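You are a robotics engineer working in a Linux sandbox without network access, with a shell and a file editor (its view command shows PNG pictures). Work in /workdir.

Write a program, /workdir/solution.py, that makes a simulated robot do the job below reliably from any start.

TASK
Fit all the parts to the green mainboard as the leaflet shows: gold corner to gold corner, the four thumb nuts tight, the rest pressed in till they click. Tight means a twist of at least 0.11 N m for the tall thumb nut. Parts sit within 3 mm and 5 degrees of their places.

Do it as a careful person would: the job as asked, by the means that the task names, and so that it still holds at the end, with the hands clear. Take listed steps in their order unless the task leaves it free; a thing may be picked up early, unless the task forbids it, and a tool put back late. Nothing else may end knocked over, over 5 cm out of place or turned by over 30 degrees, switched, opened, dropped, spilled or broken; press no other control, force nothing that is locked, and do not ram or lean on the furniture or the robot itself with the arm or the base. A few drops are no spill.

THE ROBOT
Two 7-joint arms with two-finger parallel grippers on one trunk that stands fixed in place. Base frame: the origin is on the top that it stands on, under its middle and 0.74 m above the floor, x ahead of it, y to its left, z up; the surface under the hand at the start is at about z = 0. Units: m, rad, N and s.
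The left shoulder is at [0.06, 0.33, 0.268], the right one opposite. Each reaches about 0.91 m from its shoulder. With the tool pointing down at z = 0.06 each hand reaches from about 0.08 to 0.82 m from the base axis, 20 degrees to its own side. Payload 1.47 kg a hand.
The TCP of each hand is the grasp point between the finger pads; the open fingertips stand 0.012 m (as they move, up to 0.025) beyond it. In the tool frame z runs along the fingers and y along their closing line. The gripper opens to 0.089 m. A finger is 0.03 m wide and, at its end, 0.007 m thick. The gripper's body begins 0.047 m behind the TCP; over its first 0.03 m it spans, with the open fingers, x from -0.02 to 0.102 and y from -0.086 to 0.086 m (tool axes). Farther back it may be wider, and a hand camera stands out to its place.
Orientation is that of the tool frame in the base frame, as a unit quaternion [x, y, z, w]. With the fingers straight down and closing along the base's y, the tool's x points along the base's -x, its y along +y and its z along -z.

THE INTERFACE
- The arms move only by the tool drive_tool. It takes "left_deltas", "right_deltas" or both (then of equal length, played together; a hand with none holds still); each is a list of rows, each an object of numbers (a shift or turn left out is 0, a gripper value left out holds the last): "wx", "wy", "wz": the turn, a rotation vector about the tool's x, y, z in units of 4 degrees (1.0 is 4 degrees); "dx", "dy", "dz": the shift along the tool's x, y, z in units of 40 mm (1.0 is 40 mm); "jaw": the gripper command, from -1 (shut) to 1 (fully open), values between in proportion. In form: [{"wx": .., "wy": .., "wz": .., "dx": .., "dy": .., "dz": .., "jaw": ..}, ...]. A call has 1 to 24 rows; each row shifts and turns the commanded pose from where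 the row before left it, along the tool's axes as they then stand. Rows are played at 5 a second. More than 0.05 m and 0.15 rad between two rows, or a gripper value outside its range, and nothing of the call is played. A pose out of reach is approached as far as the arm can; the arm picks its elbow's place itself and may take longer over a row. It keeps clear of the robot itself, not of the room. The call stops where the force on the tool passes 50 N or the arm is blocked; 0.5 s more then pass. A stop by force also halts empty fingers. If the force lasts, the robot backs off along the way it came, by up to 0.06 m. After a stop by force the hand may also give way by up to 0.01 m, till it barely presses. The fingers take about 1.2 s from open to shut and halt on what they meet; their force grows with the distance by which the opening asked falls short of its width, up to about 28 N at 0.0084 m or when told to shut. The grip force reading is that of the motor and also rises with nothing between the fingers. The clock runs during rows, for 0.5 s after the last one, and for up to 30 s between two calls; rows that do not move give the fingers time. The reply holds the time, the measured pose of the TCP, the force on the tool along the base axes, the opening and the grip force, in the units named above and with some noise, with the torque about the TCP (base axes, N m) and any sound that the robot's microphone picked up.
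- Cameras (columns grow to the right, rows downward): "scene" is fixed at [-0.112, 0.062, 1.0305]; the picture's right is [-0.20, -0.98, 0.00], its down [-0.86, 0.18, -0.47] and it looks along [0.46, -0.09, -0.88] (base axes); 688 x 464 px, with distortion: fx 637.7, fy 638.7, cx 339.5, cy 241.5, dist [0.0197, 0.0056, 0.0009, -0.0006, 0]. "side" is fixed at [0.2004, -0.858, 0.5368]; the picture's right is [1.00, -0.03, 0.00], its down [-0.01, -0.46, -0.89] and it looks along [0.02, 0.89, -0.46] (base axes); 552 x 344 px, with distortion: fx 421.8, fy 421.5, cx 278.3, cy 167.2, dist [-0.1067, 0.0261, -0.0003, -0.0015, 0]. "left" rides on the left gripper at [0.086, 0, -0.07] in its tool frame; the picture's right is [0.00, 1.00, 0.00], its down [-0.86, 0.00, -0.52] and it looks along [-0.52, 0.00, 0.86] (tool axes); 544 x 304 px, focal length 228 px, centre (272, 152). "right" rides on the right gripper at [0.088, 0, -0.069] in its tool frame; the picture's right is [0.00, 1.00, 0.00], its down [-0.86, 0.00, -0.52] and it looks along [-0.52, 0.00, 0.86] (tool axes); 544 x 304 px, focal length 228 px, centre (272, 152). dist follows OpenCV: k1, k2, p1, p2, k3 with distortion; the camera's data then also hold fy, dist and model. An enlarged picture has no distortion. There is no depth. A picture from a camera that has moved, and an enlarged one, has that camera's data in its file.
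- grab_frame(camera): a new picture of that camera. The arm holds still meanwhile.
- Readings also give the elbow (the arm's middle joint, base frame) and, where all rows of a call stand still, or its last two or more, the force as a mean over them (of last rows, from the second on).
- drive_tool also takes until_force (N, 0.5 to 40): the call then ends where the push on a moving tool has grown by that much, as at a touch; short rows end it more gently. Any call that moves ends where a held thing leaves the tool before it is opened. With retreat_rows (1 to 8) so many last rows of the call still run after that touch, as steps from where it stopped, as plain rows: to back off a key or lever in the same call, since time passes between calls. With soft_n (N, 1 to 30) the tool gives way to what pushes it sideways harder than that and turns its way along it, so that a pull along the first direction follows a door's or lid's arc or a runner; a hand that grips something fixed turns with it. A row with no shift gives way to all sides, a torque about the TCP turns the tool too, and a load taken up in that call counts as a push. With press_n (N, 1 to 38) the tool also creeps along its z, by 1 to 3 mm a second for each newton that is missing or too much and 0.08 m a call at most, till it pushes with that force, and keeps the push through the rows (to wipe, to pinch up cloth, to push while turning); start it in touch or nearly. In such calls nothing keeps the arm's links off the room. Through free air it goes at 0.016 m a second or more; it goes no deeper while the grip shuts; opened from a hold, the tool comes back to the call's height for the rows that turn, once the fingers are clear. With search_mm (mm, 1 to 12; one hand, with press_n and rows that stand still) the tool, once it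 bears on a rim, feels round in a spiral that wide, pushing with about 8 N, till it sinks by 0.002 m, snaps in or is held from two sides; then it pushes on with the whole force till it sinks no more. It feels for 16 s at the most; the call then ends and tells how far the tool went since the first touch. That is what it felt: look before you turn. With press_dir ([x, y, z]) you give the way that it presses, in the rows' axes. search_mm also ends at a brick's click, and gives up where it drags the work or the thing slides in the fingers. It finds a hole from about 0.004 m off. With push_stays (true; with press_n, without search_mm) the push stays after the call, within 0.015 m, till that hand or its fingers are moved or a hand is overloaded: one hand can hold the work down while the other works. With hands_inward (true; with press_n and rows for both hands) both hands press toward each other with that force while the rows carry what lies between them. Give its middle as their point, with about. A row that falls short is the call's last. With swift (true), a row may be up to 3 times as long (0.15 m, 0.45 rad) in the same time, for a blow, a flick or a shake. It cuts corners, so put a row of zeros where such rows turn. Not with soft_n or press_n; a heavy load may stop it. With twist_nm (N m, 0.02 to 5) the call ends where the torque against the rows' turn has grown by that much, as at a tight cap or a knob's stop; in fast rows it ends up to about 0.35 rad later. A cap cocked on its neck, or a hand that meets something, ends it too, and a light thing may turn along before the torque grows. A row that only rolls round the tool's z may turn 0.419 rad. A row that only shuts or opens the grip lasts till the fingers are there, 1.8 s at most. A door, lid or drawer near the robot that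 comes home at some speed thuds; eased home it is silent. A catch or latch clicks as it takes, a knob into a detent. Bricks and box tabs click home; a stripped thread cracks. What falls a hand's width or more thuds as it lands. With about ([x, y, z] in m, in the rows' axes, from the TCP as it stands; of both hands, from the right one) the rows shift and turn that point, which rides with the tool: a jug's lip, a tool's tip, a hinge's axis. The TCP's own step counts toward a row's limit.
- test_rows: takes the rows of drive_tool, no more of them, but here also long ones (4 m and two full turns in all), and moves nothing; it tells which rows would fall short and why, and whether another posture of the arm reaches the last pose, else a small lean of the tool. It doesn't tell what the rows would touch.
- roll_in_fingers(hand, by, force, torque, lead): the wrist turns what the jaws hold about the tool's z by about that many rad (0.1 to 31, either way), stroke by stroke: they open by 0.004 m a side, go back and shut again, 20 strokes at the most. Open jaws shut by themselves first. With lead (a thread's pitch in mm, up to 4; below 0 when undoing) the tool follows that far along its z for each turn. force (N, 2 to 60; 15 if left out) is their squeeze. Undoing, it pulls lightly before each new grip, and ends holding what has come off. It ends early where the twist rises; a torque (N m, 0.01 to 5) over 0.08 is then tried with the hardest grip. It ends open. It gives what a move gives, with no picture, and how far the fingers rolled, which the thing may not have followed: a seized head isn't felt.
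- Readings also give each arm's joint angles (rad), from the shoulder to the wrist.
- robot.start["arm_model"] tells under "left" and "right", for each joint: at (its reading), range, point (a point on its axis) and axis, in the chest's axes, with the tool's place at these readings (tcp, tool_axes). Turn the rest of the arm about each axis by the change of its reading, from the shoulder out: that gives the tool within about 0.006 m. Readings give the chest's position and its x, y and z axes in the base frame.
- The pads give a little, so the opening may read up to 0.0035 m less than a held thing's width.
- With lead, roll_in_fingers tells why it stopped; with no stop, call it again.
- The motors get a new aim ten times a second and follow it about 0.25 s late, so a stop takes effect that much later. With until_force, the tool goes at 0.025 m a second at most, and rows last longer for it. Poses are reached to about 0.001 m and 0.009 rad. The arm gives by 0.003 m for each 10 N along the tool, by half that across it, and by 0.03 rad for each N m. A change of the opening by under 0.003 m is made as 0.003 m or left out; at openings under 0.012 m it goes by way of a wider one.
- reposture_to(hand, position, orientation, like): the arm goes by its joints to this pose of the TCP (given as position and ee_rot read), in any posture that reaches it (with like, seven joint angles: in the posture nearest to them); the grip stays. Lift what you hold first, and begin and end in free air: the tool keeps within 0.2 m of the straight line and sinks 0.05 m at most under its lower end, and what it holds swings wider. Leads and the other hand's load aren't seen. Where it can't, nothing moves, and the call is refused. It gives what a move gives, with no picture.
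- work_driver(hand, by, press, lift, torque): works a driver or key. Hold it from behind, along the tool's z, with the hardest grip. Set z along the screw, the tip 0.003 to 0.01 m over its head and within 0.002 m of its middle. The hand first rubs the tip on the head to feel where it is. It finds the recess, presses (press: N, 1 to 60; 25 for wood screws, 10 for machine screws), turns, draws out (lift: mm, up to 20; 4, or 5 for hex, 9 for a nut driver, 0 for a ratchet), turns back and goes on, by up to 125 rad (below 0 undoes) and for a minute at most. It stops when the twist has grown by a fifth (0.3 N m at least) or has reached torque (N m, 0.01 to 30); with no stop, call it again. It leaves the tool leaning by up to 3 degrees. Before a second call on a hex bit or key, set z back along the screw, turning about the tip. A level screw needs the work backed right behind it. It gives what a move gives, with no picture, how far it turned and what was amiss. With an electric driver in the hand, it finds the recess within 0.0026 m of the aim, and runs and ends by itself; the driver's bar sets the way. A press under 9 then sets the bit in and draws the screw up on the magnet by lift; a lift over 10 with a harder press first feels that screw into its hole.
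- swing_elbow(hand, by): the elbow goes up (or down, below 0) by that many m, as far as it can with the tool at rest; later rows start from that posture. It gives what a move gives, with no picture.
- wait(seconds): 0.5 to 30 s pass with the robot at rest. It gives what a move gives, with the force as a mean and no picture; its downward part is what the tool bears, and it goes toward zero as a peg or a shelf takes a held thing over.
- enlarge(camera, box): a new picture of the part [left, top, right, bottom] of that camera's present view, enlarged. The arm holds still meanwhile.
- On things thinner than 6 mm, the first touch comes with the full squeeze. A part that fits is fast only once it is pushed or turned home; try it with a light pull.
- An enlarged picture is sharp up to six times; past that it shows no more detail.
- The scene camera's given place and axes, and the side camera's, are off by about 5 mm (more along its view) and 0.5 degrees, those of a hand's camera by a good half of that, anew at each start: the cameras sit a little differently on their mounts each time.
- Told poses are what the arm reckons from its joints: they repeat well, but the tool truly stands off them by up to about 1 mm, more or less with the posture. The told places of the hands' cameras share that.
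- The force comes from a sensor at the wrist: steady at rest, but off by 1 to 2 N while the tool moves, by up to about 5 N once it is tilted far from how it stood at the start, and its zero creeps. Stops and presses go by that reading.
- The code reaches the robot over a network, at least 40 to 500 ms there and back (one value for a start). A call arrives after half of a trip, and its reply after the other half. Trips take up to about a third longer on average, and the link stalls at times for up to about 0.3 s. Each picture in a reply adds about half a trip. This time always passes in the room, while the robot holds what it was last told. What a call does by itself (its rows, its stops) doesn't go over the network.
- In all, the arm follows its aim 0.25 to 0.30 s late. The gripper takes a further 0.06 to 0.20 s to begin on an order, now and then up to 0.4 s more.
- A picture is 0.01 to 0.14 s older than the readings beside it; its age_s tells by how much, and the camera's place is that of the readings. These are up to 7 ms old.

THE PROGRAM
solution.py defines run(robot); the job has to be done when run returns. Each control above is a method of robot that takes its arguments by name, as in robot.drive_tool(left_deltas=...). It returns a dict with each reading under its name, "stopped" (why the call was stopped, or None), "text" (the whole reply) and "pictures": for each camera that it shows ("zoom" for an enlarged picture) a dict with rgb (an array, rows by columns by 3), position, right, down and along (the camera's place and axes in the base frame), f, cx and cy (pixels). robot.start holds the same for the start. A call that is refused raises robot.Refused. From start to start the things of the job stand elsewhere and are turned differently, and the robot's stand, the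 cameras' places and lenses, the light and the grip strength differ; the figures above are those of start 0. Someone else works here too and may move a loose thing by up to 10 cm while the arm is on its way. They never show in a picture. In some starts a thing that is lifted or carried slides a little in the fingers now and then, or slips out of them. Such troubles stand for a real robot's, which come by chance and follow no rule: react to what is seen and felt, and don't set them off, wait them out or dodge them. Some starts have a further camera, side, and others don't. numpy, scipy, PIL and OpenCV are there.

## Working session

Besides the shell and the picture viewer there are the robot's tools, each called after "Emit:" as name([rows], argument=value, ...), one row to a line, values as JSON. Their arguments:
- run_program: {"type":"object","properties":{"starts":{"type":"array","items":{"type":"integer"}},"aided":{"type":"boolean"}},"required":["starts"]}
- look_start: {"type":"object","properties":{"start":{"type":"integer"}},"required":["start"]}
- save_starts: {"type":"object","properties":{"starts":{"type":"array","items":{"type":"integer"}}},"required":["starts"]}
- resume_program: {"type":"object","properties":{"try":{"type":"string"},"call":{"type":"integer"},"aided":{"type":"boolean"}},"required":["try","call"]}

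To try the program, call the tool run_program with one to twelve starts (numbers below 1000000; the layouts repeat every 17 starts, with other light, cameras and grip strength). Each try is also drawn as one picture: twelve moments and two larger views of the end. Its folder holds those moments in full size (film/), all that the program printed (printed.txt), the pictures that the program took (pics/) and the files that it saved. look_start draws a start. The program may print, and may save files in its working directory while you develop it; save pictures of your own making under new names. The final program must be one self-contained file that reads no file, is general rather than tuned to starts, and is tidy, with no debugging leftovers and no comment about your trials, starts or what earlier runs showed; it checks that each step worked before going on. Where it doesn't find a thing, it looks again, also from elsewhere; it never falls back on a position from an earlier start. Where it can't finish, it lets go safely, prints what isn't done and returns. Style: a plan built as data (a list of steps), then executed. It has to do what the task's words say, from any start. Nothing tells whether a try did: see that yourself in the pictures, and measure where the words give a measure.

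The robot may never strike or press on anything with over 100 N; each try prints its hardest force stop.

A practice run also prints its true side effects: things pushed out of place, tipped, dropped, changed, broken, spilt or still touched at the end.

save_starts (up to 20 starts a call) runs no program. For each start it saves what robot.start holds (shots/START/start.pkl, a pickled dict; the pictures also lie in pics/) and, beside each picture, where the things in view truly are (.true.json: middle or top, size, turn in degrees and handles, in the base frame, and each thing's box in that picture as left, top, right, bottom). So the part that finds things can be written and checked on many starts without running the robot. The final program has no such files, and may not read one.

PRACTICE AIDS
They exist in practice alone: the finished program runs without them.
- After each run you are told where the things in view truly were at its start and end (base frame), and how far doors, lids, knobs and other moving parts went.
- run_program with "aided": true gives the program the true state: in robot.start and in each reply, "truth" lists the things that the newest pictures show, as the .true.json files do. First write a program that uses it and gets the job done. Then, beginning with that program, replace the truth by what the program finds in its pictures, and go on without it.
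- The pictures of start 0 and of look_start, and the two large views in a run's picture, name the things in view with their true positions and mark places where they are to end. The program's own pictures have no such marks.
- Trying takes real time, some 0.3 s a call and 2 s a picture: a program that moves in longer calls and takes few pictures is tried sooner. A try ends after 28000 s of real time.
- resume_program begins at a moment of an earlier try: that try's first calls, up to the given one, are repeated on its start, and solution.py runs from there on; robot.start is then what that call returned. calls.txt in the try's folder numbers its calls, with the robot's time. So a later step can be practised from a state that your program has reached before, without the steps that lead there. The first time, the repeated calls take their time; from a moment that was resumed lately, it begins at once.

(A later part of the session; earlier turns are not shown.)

```bash
cd /workdir; cat lg.sh; S=1 W=190 ./lg.sh 028_110 7 | grep -v -E "VIEW|SIGHT" | head -90
```

```text
#!/bin/bash
# lg.sh run_start from [to]   compact log between step marks; S=1: only events
sed -n "/===== $2 /,/===== ${3:-end} /p" /workdir/runs/${1%_*}_start${1#*_}/log.txt | sed 's/ q \[[^]]*\]//; s/  */ /g; s/\[ /[/g; s/ \]/]/g; s/array//g; s/stopped in row [0-9]* ([a-z]* hand)://; s/|[0-9]*\]/]/; s/INSPECT \([0-9. ]*\) \[.*moved/INSP \1/; s/ e \[[^]]*\] [0-9.]* F/ F/; s/\.\([] ]\)/\1/g; s/PIN \([a-z ]*\) \[[^]]*\]/PIN \1/' | grep -v -e ' VIEW ' -e ANCHOR | if [ -n "$S" ]; then grep -v '^\[[0-9]*\]  *[lr] .*w[0-9.]* $'; else cat; fi | cut -c1-${W:-170}
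[389] ===== 7 clock 389.2 pic 75 call 216
[399] PIN thumb nut -> 0.57 [288.9 -172.2 3.9] r[98.2 19.5 119.6]
[404] PIN thumb nut -> 0.51 [288.4 -172.4 4.9] r[100.6 19.9 119.1]
[404] PICK left c9.6 ['Site', 'Sharing'] tilt 56/135 11.0 [18.0, 21.0] [8.5 2.28 16.8]
[419] CONFIRM 0.58 [0.59 0.99 1] [-0.44 -0.03 -0.07]
[422]  l [278.3 -166 33.8] F [-1.1 0.6 -0.2] w17.9 left hand out of reach, approached as far as the arm can: row 14 (row 14: the arm would meet the robot's body; short by 0.004 m and 0.0 rad
[425] SETBACK the fingers did not get round the thumb nut 80
[434] PIN thumb nut -> 0.56 [289 -172.1 4.1] r[98.9 18.3 120.7]
[440] PIN thumb nut -> 0.49 [288.5 -172.2 4.9] r[101.6 17.5 121.3]
[446] PIN thumb nut -> 0.48 [288.5 -172.1 5.3] r[-102.6 26.8 -124.7]
[446] PICK right c10.0 ['Site', 'Sharing'] tilt 54/135 11.0 [15.0, 21.0] [6.67 -3.85 14]
[459] CONFIRM 0.58 [0.58 0.99 1] [-0.31 0.42 0]
[462]  r [276.5 -169.3 33.6] F [-0.1 -0.6 -0.6] w14.4 right hand out of reach, approached as far as the arm can: row 14 (row 14: the arm would meet the robot's body; short by 0.004 m and 0.0
[468] SETBACK the fingers did not get round the thumb nut 85
[477] PIN thumb nut -> 0.54 [288.9 -172.2 4.2] r[112.6 -6 138.5]
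[482] PIN thumb nut -> 0.49 [288.7 -172.3 4.5] r[-67.6 58.3 -86.4]
[489] PIN thumb nut -> 0.49 [288.5 -172.3 4.9] r[-66 60.3 -83.3]
[489] PICK left c10.7 ['Site', 'Sharing'] tilt 56/135 11.0 [18.0, 21.0] [0 -8.8 14]
[503] CONFIRM 0.61 [0.61 0.99 1] [-0.51 -0.1 -0.11]
[506]  l [276.4 -167.4 32.9] F [-1 0.4 -0.3] w17.9 left hand out of reach, approached as far as the arm can: row 14 (row 14: the arm would meet the robot's body; short by 0.004 m and 0.0 rad
[512] SETBACK the fingers did not get round the thumb nut 90
[522] PIN thumb nut -> 0.56 [288.8 -172 4.4] r[110.6 -2.7 136.3]
[528] PIN thumb nut -> 0.51 [288.4 -172 4.9] r[112.6 -3.6 136]
[534] PIN thumb nut -> 0.49 [288.7 -172 4.8] r[107.7 6.4 129.5]
[534] PICK right c11.7 ['Site', 'Sharing'] tilt 57/135 11.0 [18.0, 21.0] [8.8 -0 16.8]
[544] CONFIRM 0.57 [0.57 0.99 1] [-0.22 0.14 -0.05]
[547]  r [277.2 -165.5 34] F [0.2 -0.2 -0.7] w17.9 right hand out of reach, approached as far as the arm can: row 14 (row 14: the arm would meet the robot's body; short by 0.004 m and 0.0 ra
[553] SETBACK the fingers did not get round the thumb nut 95
[561] PIN thumb nut -> 0.56 [289 -172.1 4] r[105.2 9.3 127.3]
[568] PIN thumb nut -> 0.49 [288.6 -172.3 5.4] r[108.6 8.2 127.6]
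[574] PIN thumb nut -> 0.50 [288.6 -172.2 4.9] r[101.7 17.7 120.8]
[574] SETBACK the thumb nut is not where it was seen 99
[632] PIN thumb nut -> 0.55 [288.3 -171.9 5.6] r[99.8 22.5 115.5]
[635] PIN thumb nut -> 0.49 [288.5 -171.9 5.1] r[93.4 29.4 109.1]
[635] PICK left c8.5 ['Site', 'Sharing'] tilt 55/135 11.0 [18.0, 21.0] [6.67 3.85 16.8]
[647] CONFIRM 0.56 [0.56 0.99 1] [-0.65 -0.01 -0.13]
[651]  l [277.3 -165.9 34.8] F [-1.3 0.8 -0.3] w17.9 left hand out of reach, approached as far as the arm can: row 13 (row 13: the arm would meet the robot's body; short by 0.003 m and 0.0 r
[654] SETBACK the fingers did not get round the thumb nut 118
[663] PIN thumb nut -> 0.54 [288.9 -172 4.1] r[-101.2 25.3 -127.7]
[669] PIN thumb nut -> 0.49 [288.4 -172.1 5] r[-100.9 28.1 -123.6]
[675] PIN thumb nut -> 0.49 [288.6 -172.1 5.8] r[103.4 18.1 119.4]
[675] PICK left c10.0 ['Site', 'Sharing'] tilt 55/135 11.0 [18.0, 21.0] [8.5 2.28 14]
[688] CONFIRM 0.54 [0.54 0.99 1] [-0.55 0.15 -0.03]
[691]  l [277.1 -167.2 34.4] F [-1.3 0.4 -0.7] w17.9 left hand out of reach, approached as far as the arm can: row 14 (row 14: the arm would meet the robot's body; short by 0.004 m and 0.0 r
[697] SETBACK the fingers did not get round the thumb nut 123
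[706] PIN thumb nut -> 0.57 [289.3 -172.5 3.9] r[100 17.1 122.5]
[711] PIN thumb nut -> 0.50 [289.2 -172.5 5.3] r[102.8 19.4 118.1]
[717] PIN thumb nut -> 0.49 [288.9 -172.1 5.9] r[106 15.8 119.3]
[717] PICK left c10.5 ['Site', 'Sharing'] tilt 53/135 11.0 [15.0, 21.0] [7.44 1.99 14]
[730] CONFIRM 0.59 [0.59 0.99 1] [-0.58 0.57 -0.03]
[734]  l [277.4 -167.9 34.3] F [-1.5 0.3 -0.3] w14.8 left hand out of reach, approached as far as the arm can: row 14 (row 14: the arm would meet the robot's body; short by 0.004 m and 0.0 r
[740] SETBACK the fingers did not get round the thumb nut 128
[744] ===== 7 clock 744.2 pic 128 call 397
[749] PIN thumb nut -> 0.54 [289.2 -172.4 4] r[101.4 15.2 123.5]
[755] PIN thumb nut -> 0.48 [288.5 -172.4 4.7] r[112.5 -2.9 136]
[761] PIN thumb nut -> 0.48 [289 -172.2 5.9] r[102.6 21.6 114.4]
[761] PICK left c12.0 ['Site', 'Sharing'] tilt 54/135 11.0 [18.0, 21.0] [8.5 2.28 16.8]
[775] CONFIRM 0.62 [0.62 0.99 1] [-0.29 0.7 0.01]
[779]  l [281 -164.8 35] F [-1.5 0.3 -0.5] w17.9 left hand out of reach, approached as far as the arm can: row 14 (row 14: the arm would meet the robot's body; short by 0.004 m and 0.0 rad)
[784] SETBACK the fingers did not get round the thumb nut 134
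[795] PIN thumb nut -> 0.47 [287.7 -171.8 5.7] r[-113.7 13.2 -133.7]
[801] PIN thumb nut -> 0.51 [288.3 -172.1 5.3] r[-114.8 9.1 -136.7]
[805] PIN thumb nut -> 0.50 [288.4 -172 5.3] r[104.2 15.6 122.2]
[805] SETBACK the thumb nut is not where it was seen 138
[814] CHANGE thumb nut 0.71 0.47 1.00 [289.4 -287.5 66] r[-0 0 90]
[827] PIN thumb nut -> 0.24 [293.5 -293.4 31.2] r[2.9 -4.9 135.4]
[841] PIN thumb nut -> 0.15 [248.6 -272.8 76.4] r[64.9 72.5 67.6]
[841] SETBACK the thumb nut is not where it was seen 143
[870] PIN thumb nut -> 0.51 [288.6 -172.4 4.9] r[98.4 24.3 114.7]
[876] PIN thumb nut -> 0.49 [288.5 -172.4 4.8] r[-113.4 9.7 -136.8]
[876] PICK left c9.6 ['Site', 'Sharing'] tilt 55/135 11.0 [18.0, 21.0] [8.5 -2.28 14]
[888] CONFIRM 0.63 [0.63 0.99 1] [-0.56 -0.09 -0.11]
[892]  l [276.8 -166.9 33.3] F [-1.5 0.6 -0.6] w17.9 left hand out of reach, approached as far as the arm can: row 14 (row 14: the arm would meet the robot's body; short by 0.004 m and 0.0 r
[895] SETBACK the fingers did not get round the thumb nut 148
[903] PIN thumb nut -> 0.58 [288.6 -172.1 6] r[102 20.9 116.4]
[908] PIN thumb nut -> 0.52 [288.6 -172.3 5.7] r[-109.6 18.2 -130.2]
[914] PIN thumb nut -> 0.51 [288.9 -172.2 6] r[102.9 20.4 116.1]
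[914] PICK left c9.9 ['Site', 'Sharing'] tilt 54/135 11.0 [18.0, 21.0] [8.5 2.28 16.8]
[927] CONFIRM 0.63 [0.63 0.99 1] [-0.36 0.28 -0.01]
[930]  l [279.7 -164.7 35.4] F [-1.7 0.9 -0.3] w17.9 left hand out of reach, approached as far as the arm can: row 14 (row 14: the arm would meet the robot's body; short by 0.004 m and 0.0 r
[936] SETBACK the fingers did not get round the thumb nut 153
[945] PIN thumb nut -> 0.55 [289 -172.1 5] r[97.4 24.7 113.7]
[951] PIN thumb nut -> 0.49 [288.5 -172.2 5.5] r[104 16.7 120.8]
[956] PIN thumb nut -> 0.49 [288.4 -172.1 5.4] r[103.4 16.6 120.8]
[956] PICK left c10.6 ['Site', 'Sharing'] tilt 55/135 11.0 [18.0, 21.0] [7.44 1.99 14]
[968] CONFIRM 0.60 [0.6 0.99 1] [-0.7 0.01 -0.09]
[972]  l [275.8 -167.4 33.4] F [-1.7 0.8 -0.6] w17.9 left hand out of reach, approached as far as the arm can: row 14 (row 14: the arm would meet the robot's body; short by 0.004 m and 0.0 r
[977] SETBACK the fingers did not get round the thumb nut 158
[986] PIN thumb nut -> 0.56 [289 -172.2 4.3] r[100.4 18 121]
[989] PIN thumb nut -> 0.52 [289 -172.2 4.5] r[101.7 16.8 121.9]
```

```bash
cd /workdir; grep -n -i -E "passed|50 N|blocked|force on the tool p|backed" runs/028_start111/log.txt | cut -c1-260 | head; grep -n "SETBACK" runs/028_start111/log.txt | cut -c1-160
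```

```text
624:[994|279]    . l [52.5 93.6 82.3] e [-0.3 -0.7 -0. ] 0.5 F [-0.6  0.3  2.7] w10.0 q [ 0.7  0.1  0.1  2.4 -0.   0.6 -0.7] stopped in row 5 (left hand): the force on the tool passed its limit at 50 N (the readings are from after the stop) stops so far: 1, th
626:[998|279]    . l [52.7 93.8 75.5] e [ 1.1  1.  -0.3] 0.3 F [ 1.3 -2.7  0.6] w10.0 q [ 0.7  0.1  0.1  2.4 -0.   0.5 -0.7] stopped in row 17 (left hand): TOUCH heard: snap|stops so far: 1, the hardest at 50 N
628:[1000|279]    . l [51.4 93.4 75.4] e [-0.2  0.6 -0.4] 0.3 F [ 0.2 -0.3  0.5] w18.8 q [ 0.7  0.1  0.1  2.4 -0.   0.5 -0.7]  stops so far: 1, the hardest at 50 N
629:[1002|279]    . l [ 48.1  91.2 130.7] e [-0.3  0.5  0.1] 0.3 F [ 0.1 -0.2  0.2] w18.8 q [ 0.7 -0.   0.1  2.4  0.   0.7 -0.8]  stops so far: 1, the hardest at 50 N
634:[1004|279]    . l [-360.4   69.8  380. ] e [-0.3 -0.3  0. ] 0.3 F [ 0.6 -0.3  0.2] w18.8 q [-0.2 -0.6 -0.1  2.1 -0.   1.6  0.1]  stops so far: 1, the hardest at 50 N
635:[1006|279]    . r [397.3  21.3 583.3] e [0.6 0.  0.4] 0.3 F [ 0.3 -0.2  0. ] w28.8 q [-0.7 -0.4 -0.   1.5  0.8  2.3  0.6]  stops so far: 1, the hardest at 50 N
636:[1008|279]    . r [660.  -82.8 399.6] e [ 0.6 -0.1 -0.4] 0.2 F [ 0.   0.  -0.2] w28.8 q [-1.  -0.6 -0.1  2.1 -0.   1.6  0. ]  stops so far: 1, the hardest at 50 N
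638:[1010|279]    . l [-220.2  119.9  337.5] e [-1.1  0.7  0.1] 0.1 F [ 0.6 -0.4  0.5] w18.8 q [ 0.  -0.4  0.1  2.1  0.1  1.6  0.1]  stops so far: 1, the hardest at 50 N
640:[1013|279]    . l [-98.9 -25.4 309.8] e [0.1 0.6 0.2] 0.2 F [ 1.  -0.9  1.4] w18.8 q [ 1.1 -0.7  0.   2.4 -0.3  1.6 -1. ]  stops so far: 1, the hardest at 50 N
643:[1017|281]    . l [-301.1   10.8  362.4] e [-0.1 -0.1  0.2] 0.1 F [ 1.  -0.8  0.2] w18.8 q [-0.1 -0.7 -0.   2.2 -0.1  1.8 -0. ]  stops so far: 1, the hardest at 50 N
125:[190|56] SETBACK the thumb nut is not where it was seen 37
222:[345|101] SETBACK the thumb nut is not where it was seen 64
326:[513|139] SETBACK the thumb nut is not where it was seen 95
367:[575|168] SETBACK the thumb nut is not where it was seen 111
416:[639|195] SETBACK the thumb nut is not where it was seen 127
433:[671|210] SETBACK the thumb nut is not where it was seen 131
```

```bash
cd /workdir; sed -n 596,628p runs/028_start111/log.txt | cut -c1-330 | sed 's/ q \[[^]]*\]//; s/  */ /g'; echo; grep -n "would meet" runs/028_start110/log.txt | head -2 | cut -c1-600; S=1 W=190 ./lg.sh 028_110 7 12 | grep -v -E "VIEW|SIGHT" | sed -n 91,125p; grep -c "would meet" runs/02[3458]_*/log.txt | grep -v ":0"
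```

```text
[955|277] . l [-219.9 90.9 210.8] e [ 0. -0.3 -0.1] 0.3 F [-1.3 -0.9 0.4] w19.6 
[955|277] INSPECT 0.65 0.70 [array([0.7 , 0.91, 0.86]), array([0.75, 0.88, 0.89])] moved [ 0.89 -0.7 -0.83] [-0.59 1.17 0.05] [-147.3 90.1 139.2] r[ 35.7 -36. -84.2] 177
[958|277] . l [-205.7 91.9 195.8] e [-0.1 -0. 0.1] 0.3 F [-1.2 -1.2 0.3] w19.6 
[958|277] INSPECT 0.64 0.66 [array([0.52, 0.89, 0.8 ]), array([0.78, 0.9 , 0.89])] moved [ 0.14 -0.1 -0.34] [ 0.64 0.32 -0.32] [-147. 90.3 139.3] r[ 36.4 -35.8 -84.6] 179
[961|277] . l [-180.3 91.7 170.8] e [ 0.1 -0.1 -0.5] 0.2 F [-1.2 -1.2 0.6] w19.6 
[963|277] . l [-180.4 91.7 170.8] e [-0. -0.1 -0.5] 0.3 F [-1.4 -0.7 0.5] w10.4 
[964|277] . r [-131.8 89.3 156.2] e [ 0.6 -0.3 0.2] 0.2 F [0.2 0.1 0.2] w28.8 
[966|277] . r [-93.2 89.2 195.3] e [ 0.2 -0.1 0.5] 0.3 F [0.1 0.2 0. ] w28.8 
[969|278] . r [263.3 240.7 393. ] e [-0.9 0.3 -0.1] 0.1 F [0.1 0.3 0.1] w28.8 
[972|278] . r [525.6 -11. 463.2] e [ 0. 0.5 -0.6] 0.1 F [0.3 0.2 0.1] w28.8 
[973|278] . r [659.2 -81.9 399.9] e [-0.2 0.8 -0.1] 0.1 F [ 0.2 0.4 -0.3] w28.8 
[974|278] . r [659.3 -82.1 399.8] e [-0.1 0.6 -0.2] 0.1 F [ 0.1 0.2 -0.2] w28.8 
[976|278] . l [-180.5 128. 188. ] e [-0.2 0.4 -0.4] 0.2 F [-1.3 -1.4 0.5] w10.0 
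[977|278] . l [52.9 96.4 96.1] e [ 0.1 -0.6 -0.5] 0.2 F [ 0.5 -0.1 0.5] w10.0 
[977|278] VIEW right 4.4 2
[980|278] . r [397.5 21.1 582.8] e [ 0.8 -0.2 -0.1] 0.2 F [-0.1 -0.1 -0.1] w28.8 
[982|278] . r [165.1 260.3 243.7] e [ 0.1 0.3 -0.7] 0.4 F [ 0. 0.5 -0.2] w28.8 
[982|278] INSPECT 0.51 0.52 [array([0.51, 0.65, 0.63]), array([0.72, 0.78, 0.38])] moved [-0.28 -1.8 -0. ] [-1.41 -4.24 1.14] [47.8 98.1 50.6] r[ 6.6 2.5 178.7] 181
[984|279] . l [51.1 94.8 96.5] e [-0.6 0. 0.1] 0.3 F [ 0.2 -0.6 0.1] w10.0 
[986|279] . l [51.6 95. 86.2] e [-0.1 0.2 0.7] 0.3 F [ 0.3 -0.3 0.3] w10.0 
[986|279] ANCHOR [-0.05 0.14 -0.17] 0.03
[986|279] ANCHOR [ 0.02 -0.28 -0.14] 0.11
[986|279] INSPECT 0.56 0.56 [array([0.57, 0.72, 0.65]), array([0.69, 0.81, 0.46])] moved [-0.97 -0.14 0.46] [-0.96 0.76 0.15] [50.3 96.9 39.8] r[ -1.2 1.6 179.5] 183
[988|279] . l [53.2 93.9 83.8] e [ 0.3 -0.4 -0.2] 0.2 F [ 0.4 -0.4 0.5] w10.0 
[989|279] . l [53.2 93.9 83.8] e [ 0.5 -0.8 -0.2] 0.2 F [ 0.1 -0.3 0.5] w10.0 
[990|279] . l [52.2 94.8 83.6] e [-0.3 -0.3 -0.4] 0.2 F [ 0.1 -0.4 0.4] w10.0 
[992|279] . l [53.1 95.2 83.8] e [ 0.2 0.4 -0.2] 0.2 F [ 0.1 -0.3 0.3] w10.0 
[993|279] . l [53.5 94.2 83.8] e [ 0.7 -0.1 -0.2] 0.2 F [ 0. -0.2 0.4] w10.0 
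[994|279] . l [52.5 93.6 82.3] e [-0.3 -0.7 -0. ] 0.5 F [-0.6 0.3 2.7] w10.0 stopped in row 5 (left hand): the force on the tool passed its limit at 50 N (the readings are from after the stop) stops so far: 1, the hardest at 50 N
[994|279] DOWN [1.18 6.89 0.45] [50.4 96. 36. ] r[ -0.5 -0.5 -180. ] 6.600000000000001
[998|279] . l [52.7 93.8 75.5] e [ 1.1 1. -0.3] 0.3 F [ 1.3 -2.7 0.6] w10.0 stopped in row 17 (left hand): TOUCH heard: snap|stops so far: 1, the hardest at 50 N
[998|279] PUSHED True [0.76 0.08 0.26]
[1000|279] . l [51.4 93.4 75.4] e [-0.2 0.6 -0.4] 0.3 F [ 0.2 -0.3 0.5] w18.8 stops so far: 1, the hardest at 50 N

277:[422|86]    . l [ 278.3 -166.    33.8] e [-5.2  1.4  3.3] 0.2 F [-1.1  0.6 -0.2] w17.9 q [ 1.3  0.6  0.1  2.   2.3  0.5 -2.5]  left hand out of reach, approached as far as the arm can: row 14 (row 14: the arm would meet the robot's body; short by 0.004 m and 0.0 rad)
300:[462|98]    . r [ 276.5 -169.3   33.6] e [-4.   0.4  3.4] 0.2 F [-0.1 -0.6 -0.6] w14.4 q [ 1.7  0.1 -0.6  2.8 -0.2  1.2  2.9]  right hand out of reach, approached as far as the arm can: row 14 (row 14: the arm would meet the robot's body; short by 0.004 m and 0.0 rad)
[994] PIN thumb nut -> 0.51 [288.6 -172.2 4.9] r[105 13 124.6]
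[994] PICK right c11.7 ['Site', 'Sharing'] tilt 56/135 11.0 [15.0, 21.0] [7.44 1.99 14]
[1004] OFF GOAL [0.19 -0.01 -0.19 0 0 -0.01 -0.01]
[1005] CONFIRM 0.53 [0.53 0.99 1] [-0.27 0.26 0.11]
[1014] TAKE c0.7 tilt 0 20.0 [0 -2 29.4]
[1016] MEET 4.1 [247.4 -63.1 142.6] r[-10.6 -68.4 -0.1]
[1026] OFF GOAL [-0.2 0 0.2 -0 0 -0 -0.01]
[1026] INSP 0.56 0.57 [-0.08 -0.23 -2.21] [0.55 -1.81 -0.55] [250.3 -62.8 143.8] r[-9.6 -70.1 0.8] 165
[1029] INSP 0.57 0.56 [-0.39 -0.06 0.26] [-1.01 0.59 0.96] [249.9 -63.2 143.5] r[-10.9 -69.9 -0.1] 167
[1049] INSP 0.58 0.62 [-0.92 1.69 -2.18] [1.27 1.92 0] [66 -68.9 90.5] r[2.1 0.9 -29.9] 169
[1054] INSP 0.49 0.50 [0.4 -0.68 -0.2] [-0.02 0.46 0.01] [64.5 -68.1 57.1] r[0.6 -0.3 -30] 171
[1061]  l [63.6 -69.8 101.2] F [-0.9 0.4 0.6] w19.8  TOUCH 
[1061] DOWN [0.5 4.67 0.26] [65.1 -69.5 48.3] r[-0 0.3 -29.9] 9.75
[1064] CHECK thumb nut 0.55 [65 -69.3 47.5] r[0.7 1.3 -29.9] [0.25 3.86 1.45] False 173
[1064] ===== 12 clock 1064.0 pic 173 call 565
runs/023_start81/log.txt:1
runs/024_start97/log.txt:1
runs/028_start110/log.txt:11
runs/028_start111/log.txt:1
runs/028_start115/log.txt:1
```

```bash
cd /workdir; for r in 028_111 028_114; do echo == $r; S=1 W=150 ./lg.sh $r 4 12 | grep -E "=====|PIN|SIGHT|SETBACK|CHANGE|PICK" | head -70; done
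```

```text
== 028_111
[165] ===== 4 clock 164.9 pic 33 call 88
[184] PIN thumb nut -> 0.27 [280.9 -136.8 30.3] r[-77.9 -52.8 -89.1]
[190] PIN thumb nut -> 0.25 [285 -153.2 24.8] r[-85.8 29.3 -1]
[190] SETBACK the thumb nut is not where it was seen 37
[206] SIGHT thumb nut 0.28 [283.8 -163.1 5.4] r[-90 -36.7 -105]
[206] SIGHT thumb nut 0.28 [283.8 -163.1 5.4] r[-90 -36.7 -105]
[212] SIGHT thumb nut 0.31 [306.1 -86.1 22.5] r[57.4 -80.5 53.4]
[212] SIGHT thumb nut 0.31 [306.1 -86.1 22.5] r[57.4 -80.5 53.4]
[220] SIGHT thumb nut 0.35 [-373.3 -334.7 7] r[-115.4 7.4 -127.5]
[220] SIGHT thumb nut 0.35 [-373.3 -334.7 7] r[-115.4 7.4 -127.5]
[229] SIGHT thumb nut 0.34 [406.4 -322.8 5.3] r[-25.6 -72.5 -42.1]
[229] SIGHT thumb nut 0.34 [406.4 -322.8 5.3] r[-25.6 -72.5 -42.1]
[238] SIGHT thumb nut 0.34 [-268.3 -312.2 7.9] r[-86.4 -52.4 -95.6]
[238] SIGHT thumb nut 0.34 [-268.3 -312.2 7.9] r[-86.4 -52.4 -95.6]
[238] SIGHT thumb nut 0.34 [-345.3 -336.4 6] r[-8.1 -81.6 -1]
[238] SIGHT thumb nut 0.34 [-345.3 -336.4 6] r[-8.1 -81.6 -1]
[259] PIN thumb nut -> 0.52 [196.9 -157.6 4.4] r[64.1 -65.5 86.9]
[266] PIN thumb nut -> 0.50 [196.8 -157.1 3.6] r[74 -38.8 59]
[266] PIN thumb nut -> 0.48 [260.6 -137.1 4.7] r[-55.5 -82.3 109.9]
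[266] PICK right c3.7 ['Site', 'Site'] tilt 65/15 20.0 [32.0, 29.0] [9.66 2.59 30.8]
[321] ===== 5 clock 321.4 pic 60 call 171
[341] PIN thumb nut -> 0.23 [-352.5 -348.2 7.7] r[-15.4 -91.8 10.9]
[345] PIN thumb nut -> 0.18 [-383.9 -352.1 11.7] r[15.1 96.7 36.5]
[345] SETBACK the thumb nut is not where it was seen 64
[353] SIGHT thumb nut 0.35 [-426.6 -345.9 7.6] r[119.6 1.9 130.1]
[353] SIGHT thumb nut 0.35 [-426.6 -345.9 7.6] r[119.6 1.9 130.1]
[360] CHANGE thumb nut 0.21 5.77 1.00 [-613.5 -226.2 6] r[0 -0 89.8]
[360] CHANGE thumb nut 0.05 11.77 1.00 [675.2 -184.5 138] r[0 -0 89.8]
[360] SIGHT thumb nut 0.31 [305.8 -85.9 22.6] r[57.1 -81.3 54.8]
[360] SIGHT thumb nut 0.31 [305.8 -85.9 22.6] r[57.1 -81.3 54.8]
[368] SIGHT thumb nut 0.35 [-373.1 -333.7 7.8] r[-117.3 9 -125.8]
[368] SIGHT thumb nut 0.35 [-373.1 -333.7 7.8] r[-117.3 9 -125.8]
[379] SIGHT thumb nut 0.31 [408.4 -321.5 5.4] r[-23 -77.8 -32.9]
[379] SIGHT thumb nut 0.31 [408.4 -321.5 5.4] r[-23 -77.8 -32.9]
[390] SIGHT thumb nut 0.40 [-287.5 -327.7 5.1] r[-70.8 -39.4 -85.7]
[390] SIGHT thumb nut 0.40 [-287.5 -327.7 5.1] r[-70.8 -39.4 -85.7]
[402] PIN thumb nut -> 0.50 [269 -64.5 19.8] r[-83.1 -41.8 -61.7]
[410] PIN thumb nut -> 0.52 [269.3 -62.8 19.7] r[-85.7 -52.1 -70.3]
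[410] PIN blue heat sink -> 0.67 [273.1 24.1 11] r[0.5 -0.4 179.9]
[410] PICK left c4.7 ['Site', 'Sharing'] tilt 3/90 11.0 [23.0, 21.0] [-5.31 1.42 5.6]
[485] ===== 6 clock 484.6 pic 91 call 261
[507] PIN thumb nut -> 0.22 [-262.5 -283.4 22.4] r[27 -72.6 -11.1]
[513] PIN thumb nut -> 0.18 [-295 -289.3 22.1] r[4.8 94.3 22]
[513] SETBACK the thumb nut is not where it was seen 95
[522] SIGHT thumb nut 0.29 [-233 -282.7 5.3] r[8.4 -74.3 16.8]
[522] SIGHT thumb nut 0.29 [-233 -282.7 5.3] r[8.4 -74.3 16.8]
[526] CHANGE thumb nut 0.20 5.47 1.00 [-612.4 -228.6 6] r[0 -0 89.8]
[526] CHANGE thumb nut 0.05 11.46 1.00 [675.4 -189.5 138] r[0 -0 89.8]
[526] SIGHT thumb nut 0.31 [305.6 -86 22.5] r[59.1 -79.1 52.9]
[526] SIGHT thumb nut 0.31 [305.6 -86 22.5] r[59.1 -79.1 52.9]
[535] SIGHT thumb nut 0.29 [-355.1 -338.1 5.3] r[-6.5 -76.3 -15.6]
[535] SIGHT thumb nut 0.29 [-355.1 -338.1 5.3] r[-6.5 -76.3 -15.6]
[545] SIGHT thumb nut 0.33 [394.6 -322.5 5.4] r[-39 -70.4 -42.7]
[545] SIGHT thumb nut 0.33 [394.6 -322.5 5.4] r[-39 -70.4 -42.7]
[554] SIGHT thumb nut 0.24 [-281.1 -286.3 6.4] r[79.9 -51.1 88.8]
[554] SIGHT thumb nut 0.24 [-281.1 -286.3 6.4] r[79.9 -51.1 88.8]
[554] SIGHT thumb nut 0.33 [394.6 -322.5 5.4] r[-39 -70.4 -42.7]
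[554] SIGHT thumb nut 0.33 [394.6 -322.5 5.4] r[-39 -70.4 -42.7]
[571] PIN thumb nut -> 0.23 [372.3 -306.5 7.8] r[-83.3 -30.3 -125.4]
[575] PIN thumb nut -> 0.23 [376.8 -296.7 2] r[42.9 -5.8 -15.3]
[575] SETBACK the thumb nut is not where it was seen 111
[589] SIGHT thumb nut 0.36 [367.9 -281.9 0.8] r[10.3 4.4 134.7]
[589] SIGHT thumb nut 0.36 [367.9 -281.9 0.8] r[10.3 4.4 134.7]
[592] CHANGE thumb nut 0.28 1.99 1.00 [-628.8 -275.1 42] r[0 -0 89.8]
[592] CHANGE thumb nut 0.24 0.22 1.00 [420.1 21.6 102] r[0 -0 89.8]
[592] CHANGE thumb nut 0.09 0.08 1.00 [526.5 12.3 138] r[0 -0 89.8]
[592] CHANGE thumb nut 0.44 0.37 1.00 [414.6 -22.6 6] r[0 -0 89.8]
[592] CHANGE thumb nut 0.23 0.21 1.00 [529.2 -31.3 138] r[0 -0 89.8]
[592] CHANGE thumb nut 0.09 0.09 1.00 [600.7 -5.7 138] r[0 -0 89.8]
[592] CHANGE thumb nut 0.46 0.37 1.00 [202.9 -144.1 6] r[0 -0 89.8]
== 028_114
[177] ===== 4 clock 176.7 pic 33 call 91
[201] PIN thumb nut -> 0.60 [313.5 -16.1 19.9] r[28.4 -88.3 46.1]
[210] PIN thumb nut -> 0.47 [313.4 -16.2 20.3] r[28 -90.9 48.8]
[219] PIN thumb nut -> 0.51 [313.4 -16.1 20.2] r[19.5 -94.7 56.7]
[219] PIN beeper -> 0.62 [289.4 27.5 17.5] r[105.8 -40.5 115]
[219] PIN thumb nut -> 0.52 [318.6 -39.3 16.4] r[112.8 -29.4 89.9]
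[219] PICK left c4.7 ['Site', 'Site'] tilt 47/45 20.0 [32.0, 29.0] [5.2 -3 22.4]
[274] ===== 5 clock 274.0 pic 45 call 137
[296] PIN thumb nut -> 0.60 [241.5 -134.8 4.2] r[39.1 -72.6 53.4]
[302] PIN thumb nut -> 0.56 [241.4 -134.6 5.3] r[30.1 -80.6 65.9]
[302] PICK right c4.4 ['Site', 'Site'] tilt 37/45 20.0 [32.0, 29.0] [3.46 -2 28]
[348] ===== 6 clock 348.3 pic 56 call 178
[371] PIN thumb nut -> 0.20 [370.4 -300.3 3.4] r[-72.8 13 -140.9]
[376] PIN thumb nut -> 0.24 [402.4 -286.4 3.2] r[90.3 -28.7 -90.7]
[376] SETBACK the thumb nut is not where it was seen 60
[386] SIGHT thumb nut 0.34 [399.5 -286.5 5.2] r[0.5 -72.5 -1.5]
[386] SIGHT thumb nut 0.34 [399.5 -286.5 5.2] r[0.5 -72.5 -1.5]
[389] CHANGE thumb nut 0.09 9.60 1.00 [830.4 0.4 134] r[-0 0 89.8]
[389] CHANGE thumb nut 0.31 0.28 1.00 [401.5 -1 98] r[-0 0 89.8]
[389] CHANGE thumb nut 0.58 0.82 1.00 [396.4 -19 6] r[-0 0 89.8]
[389] CHANGE thumb nut 0.79 0.48 1.00 [346.7 -247.9 22] r[-0 0 89.8]
[389] CHANGE thumb nut 0.17 0.10 1.00 [361.7 -259.3 70] r[-0 0 89.8]
[389] CHANGE thumb nut 0.50 0.27 1.00 [413.8 -339.9 6] r[-0 0 89.8]
[389] CHANGE thumb nut 0.15 0.19 0.52 [307.8 -370.8 6] r[-0 0 89.8]
[389] CHANGE thumb nut 0.49 0.35 1.00 [229.2 -360.3 6] r[-0 0 89.8]
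[407] PIN thumb nut -> 0.57 [318.7 -39.3 17.7] r[113.8 -50.4 99.5]
[411] PIN thumb nut -> 0.57 [318.7 -39.3 17.4] r[114.2 -38.8 94.3]
[411] PICK left c8.4 ['Site', 'Sharing'] tilt 50/150 11.0 [18.0, 21.0] [8.8 -0 11.2]
[490] ===== 7 clock 489.5 pic 76 call 241
[506] PIN thumb nut -> 0.23 [378.4 -242.3 25.2] r[38.5 -101.6 26.6]
[518] PIN thumb nut -> 0.32 [360.4 -253.1 43.1] r[121.6 129 -6]
[526] PIN thumb nut -> 0.24 [350.9 -249.4 52.1] r[104.8 -143.1 -2.4]
[526] SETBACK the thumb nut is not where it was seen 81
[536] SIGHT thumb nut 0.38 [434.5 -312.4 5.3] r[-20.8 -76.2 -18.6]
[536] SIGHT thumb nut 0.38 [434.5 -312.4 5.3] r[-20.8 -76.2 -18.6]
[546] PIN thumb nut -> 0.29 [410.6 -274.9 10.6] r[41.5 -50.7 53.4]
[550] PIN thumb nut -> 0.24 [419.2 -279.6 16.4] r[51.7 -70.3 9.8]
[550] SETBACK the thumb nut is not where it was seen 85
[564] SIGHT thumb nut 0.34 [349.4 -286.5 5.3] r[102.2 -21.9 134.5]
[564] SIGHT thumb nut 0.34 [349.4 -286.5 5.3] r[102.2 -21.9 134.5]
[567] CHANGE thumb nut 0.09 9.46 1.00 [829.4 -1.7 134] r[-0 0 89.8]
[567] CHANGE thumb nut 0.14 0.12 1.00 [404.1 -22.3 6] r[-0 0 89.8]
[567] CHANGE thumb nut 0.15 0.09 1.00 [361 -258.8 70] r[-0 0 89.8]
[567] CHANGE thumb nut 0.68 0.37 1.00 [421 -338.2 6] r[-0 0 89.8]
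[567] CHANGE thumb nut 0.24 0.21 0.75 [309.5 -369.6 6] r[-0 0 89.8]
[567] CHANGE thumb nut 0.50 0.37 1.00 [232.9 -362.1 6] r[-0 0 89.8]
[575] PIN thumb nut -> 0.14 [376 -309.1 8.7] r[77.4 -24.3 130.6]
[579] PIN thumb nut -> 0.13 [377 -301.7 5.1] r[91.6 -50.4 128.4]
[579] SETBACK the thumb nut is not where it was seen 90
[593] SIGHT thumb nut 0.38 [255.5 -433.2 6.5] r[-62.8 -66.4 -75]
[593] SIGHT thumb nut 0.38 [255.5 -433.2 6.5] r[-62.8 -66.4 -75]
[596] CHANGE thumb nut 0.09 9.38 1.00 [832.7 -0.8 134] r[-0 0 89.8]
[596] CHANGE thumb nut 0.08 0.07 1.00 [430.8 -0.3 90] r[-0 0 89.8]
[596] CHANGE thumb nut 0.07 0.07 1.00 [353.8 8.5 102] r[-0 0 89.8]
[596] CHANGE thumb nut 0.18 0.16 1.00 [407.9 -19.8 6] r[-0 0 89.8]
[596] CHANGE thumb nut 0.16 0.10 1.00 [361.8 -259.5 70] r[-0 0 89.8]
[596] CHANGE thumb nut 0.19 0.10 1.00 [404.2 -341.3 6] r[-0 0 89.8]
[596] CHANGE thumb nut 0.15 0.16 0.60 [307.8 -368.4 6] r[-0 0 89.8]
[596] CHANGE thumb nut 0.31 0.23 1.00 [226.8 -359.4 6] r[-0 0 89.8]
[596] SIGHT thumb nut 0.44 [273.9 38.9 17.2] r[94.4 -27.1 105.5]
[596] SIGHT thumb nut 0.32 [97.4 -166.1 8.3] r[109.2 -23.5 115.4]
[609] SIGHT thumb nut 0.32 [377.6 -288.9 7.4] r[89.6 -43.9 96.1]
[609] SIGHT thumb nut 0.32 [377.6 -288.9 7.4] r[89.6 -43.9 96.1]
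[619] SIGHT thumb nut 0.10 [-322.9 -67.7 5.2] r[53.8 -54.9 76.8]
[619] SIGHT thumb nut 0.10 [-322.9 -67.7 5.2] r[53.8 -54.9 76.8]
[629] SIGHT thumb nut 0.55 [130.6 -189.2 5.7] r[-23.6 -77.7 -21.1]
[636] PIN thumb nut -> 0.56 [128.9 -191 4.6] r[-38 -70 0.2]
[639] PIN thumb nut -> 0.55 [129.8 -191 5.5] r[-20.1 -79.7 -22.1]
[639] PICK left c8.2 ['Site', 'Sharing'] tilt 18/90 42.0 [54.0, 52.0] [2 -14 21]
[727] ===== 12 clock 726.9 pic 117 call 358
```

```bash
cd /workdir; ls; wc -l src/*.py; cat src/90_run.py
```

```text
audit.py
ba.py
build.py
cal.pkl
cal14.pkl
d_beep.py
d_board.py
d_cu.py
d_fix.py
d_key.py
d_parts.py
dev
dims.py
ed.py
fake.py
final_026.py
geo.py
go.sh
lg.sh
lib.py
log.txt
mont.py
mounts.pkl
pics
runs
sheet.py
shots
show.py
solution.py
src
src_bak_019
src_bak_021
src_bak_023
src_bak_024
src_bak_025
src_ctx3
start0
t_all.py
t_balls.py
t_beep.py
t_board.py
t_cal.py
t_cand.py
t_col.py
t_dry.py
t_dry2.py
t_env.py
t_ep.py
t_events.py
t_false.py
t_fk.py
t_fview.py
t_g.py
t_grip.py
t_lab.py
t_leaf.py
t_leaf2.py
t_leaf3.py
t_leaf4.py
t_leaf5.py
t_m.py
t_merit.py
t_ov.py
t_pin.py
t_pin2.py
t_plan.py
t_push.py
t_route.py
t_scan.py
t_scan2.py
t_scanv.py
t_sink.py
t_stuck.py
t_stuck2.py
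t_stuck3.py
t_stuck4.py
t_tr.py
t_unused.py
t_v.py
truth.py
v
views.py
    15 src/00_head.py
   344 src/10_geometry.py
   129 src/20_arm.py
   337 src/30_vision.py
   246 src/40_models.py
   431 src/50_hands.py
    70 src/60_looking.py
   107 src/62_survey.py
   375 src/64_finding.py
   324 src/70_grasps.py
   242 src/80_handling.py
   219 src/85_fitting.py
    83 src/90_run.py
  2922 total
# ---------------------------------------------------------------------------
# Carrying the plan out
# ---------------------------------------------------------------------------

ATTEMPTS = 8
ROUNDS = 2


def get_clear(bench, wholly):
    """After a setback, take the hands back into free air, or wholly out of the way."""
    for hand in bench.hands:
        hand.setbacks += 1
        if hand.held:
            hand.held.step = None
        with suppress(Setback):
            if hand.clearance(hand.joints[None])[0] < 0:
                hand.withdraw(20, Z if hand.held and not hand.other.held else None)
    for hand in bench.hands * wholly:
        with suppress(Setback):
            if not hand.held:
                hand.stand_by()


def fit_part(bench, step):
    """Take the step up from wherever it stands, and bring it to its end."""
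    holder = next((hand for hand in bench.hands if hand.held), None)
    if holder and (holder.setbacks > 2 or holder.held.kind is not step.kind):
        put_down(holder)
    if not any(hand.held for hand in bench.hands) and not bench.placed(step):
        fetch(bench, step)
    if any(hand.held for hand in bench.hands):
        deliver(bench, step)
    else:
        close_in(bench, bench.placed(step))
    fasten(bench, bench.placed(step))


def persevere(bench, action):
    """Do the action, again after each setback; tell whether it was done."""
    for attempt in range(ATTEMPTS):
        try:
            action()
            return True
        except Setback as setback:
            print(f"setback: {setback}")
            say('SETBACK', setback, NN[0])  # DEV
            get_clear(bench, attempt > 0)
    return False


def undone(bench, steps):
    return [step for step in steps if not (bench.placed(step) and bench.placed(step).fast)]


def carry_out(bench, steps):
    """Do the steps, picture by picture; what fails is tried again after its picture's other steps."""
    for picture in sorted({step.picture for step in steps}):
        due = [step for step in steps if step.picture <= picture]
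        for _ in range(ROUNDS):
            for step in undone(bench, due):
                if GO_ON and step.picture < picture and not bench.placed(step): continue  # DEV
                mark(bench, PLAN.index(step))  # DEV
                if bench.overview is None or len(bench.parts) == len(PLAN):
                    with suppress(Setback):
                        bench.overview = overview(bench)
                persevere(bench, partial(fit_part, bench, step))
        if undone(bench, due):
            if GO_ON: continue  # DEV
            break


def run(robot):
    bench = Bench(robot)
    BB[0] = bench  # DEV
    if persevere(bench, partial(get_bearings, bench)):
        persevere(bench, partial(search, bench, lambda: len(bench.parts) == len(PLAN)))
        carry_out(bench, PLAN)
    for hand in bench.hands:
        persevere(bench, lambda: hand.held and put_down(hand))
    for hand in bench.hands:
        persevere(bench, hand.stand_by)
    names = [step.kind.name for step in undone(bench, PLAN)]
    print("not done: " + ", ".join(names) if names else "all parts are fitted")
```

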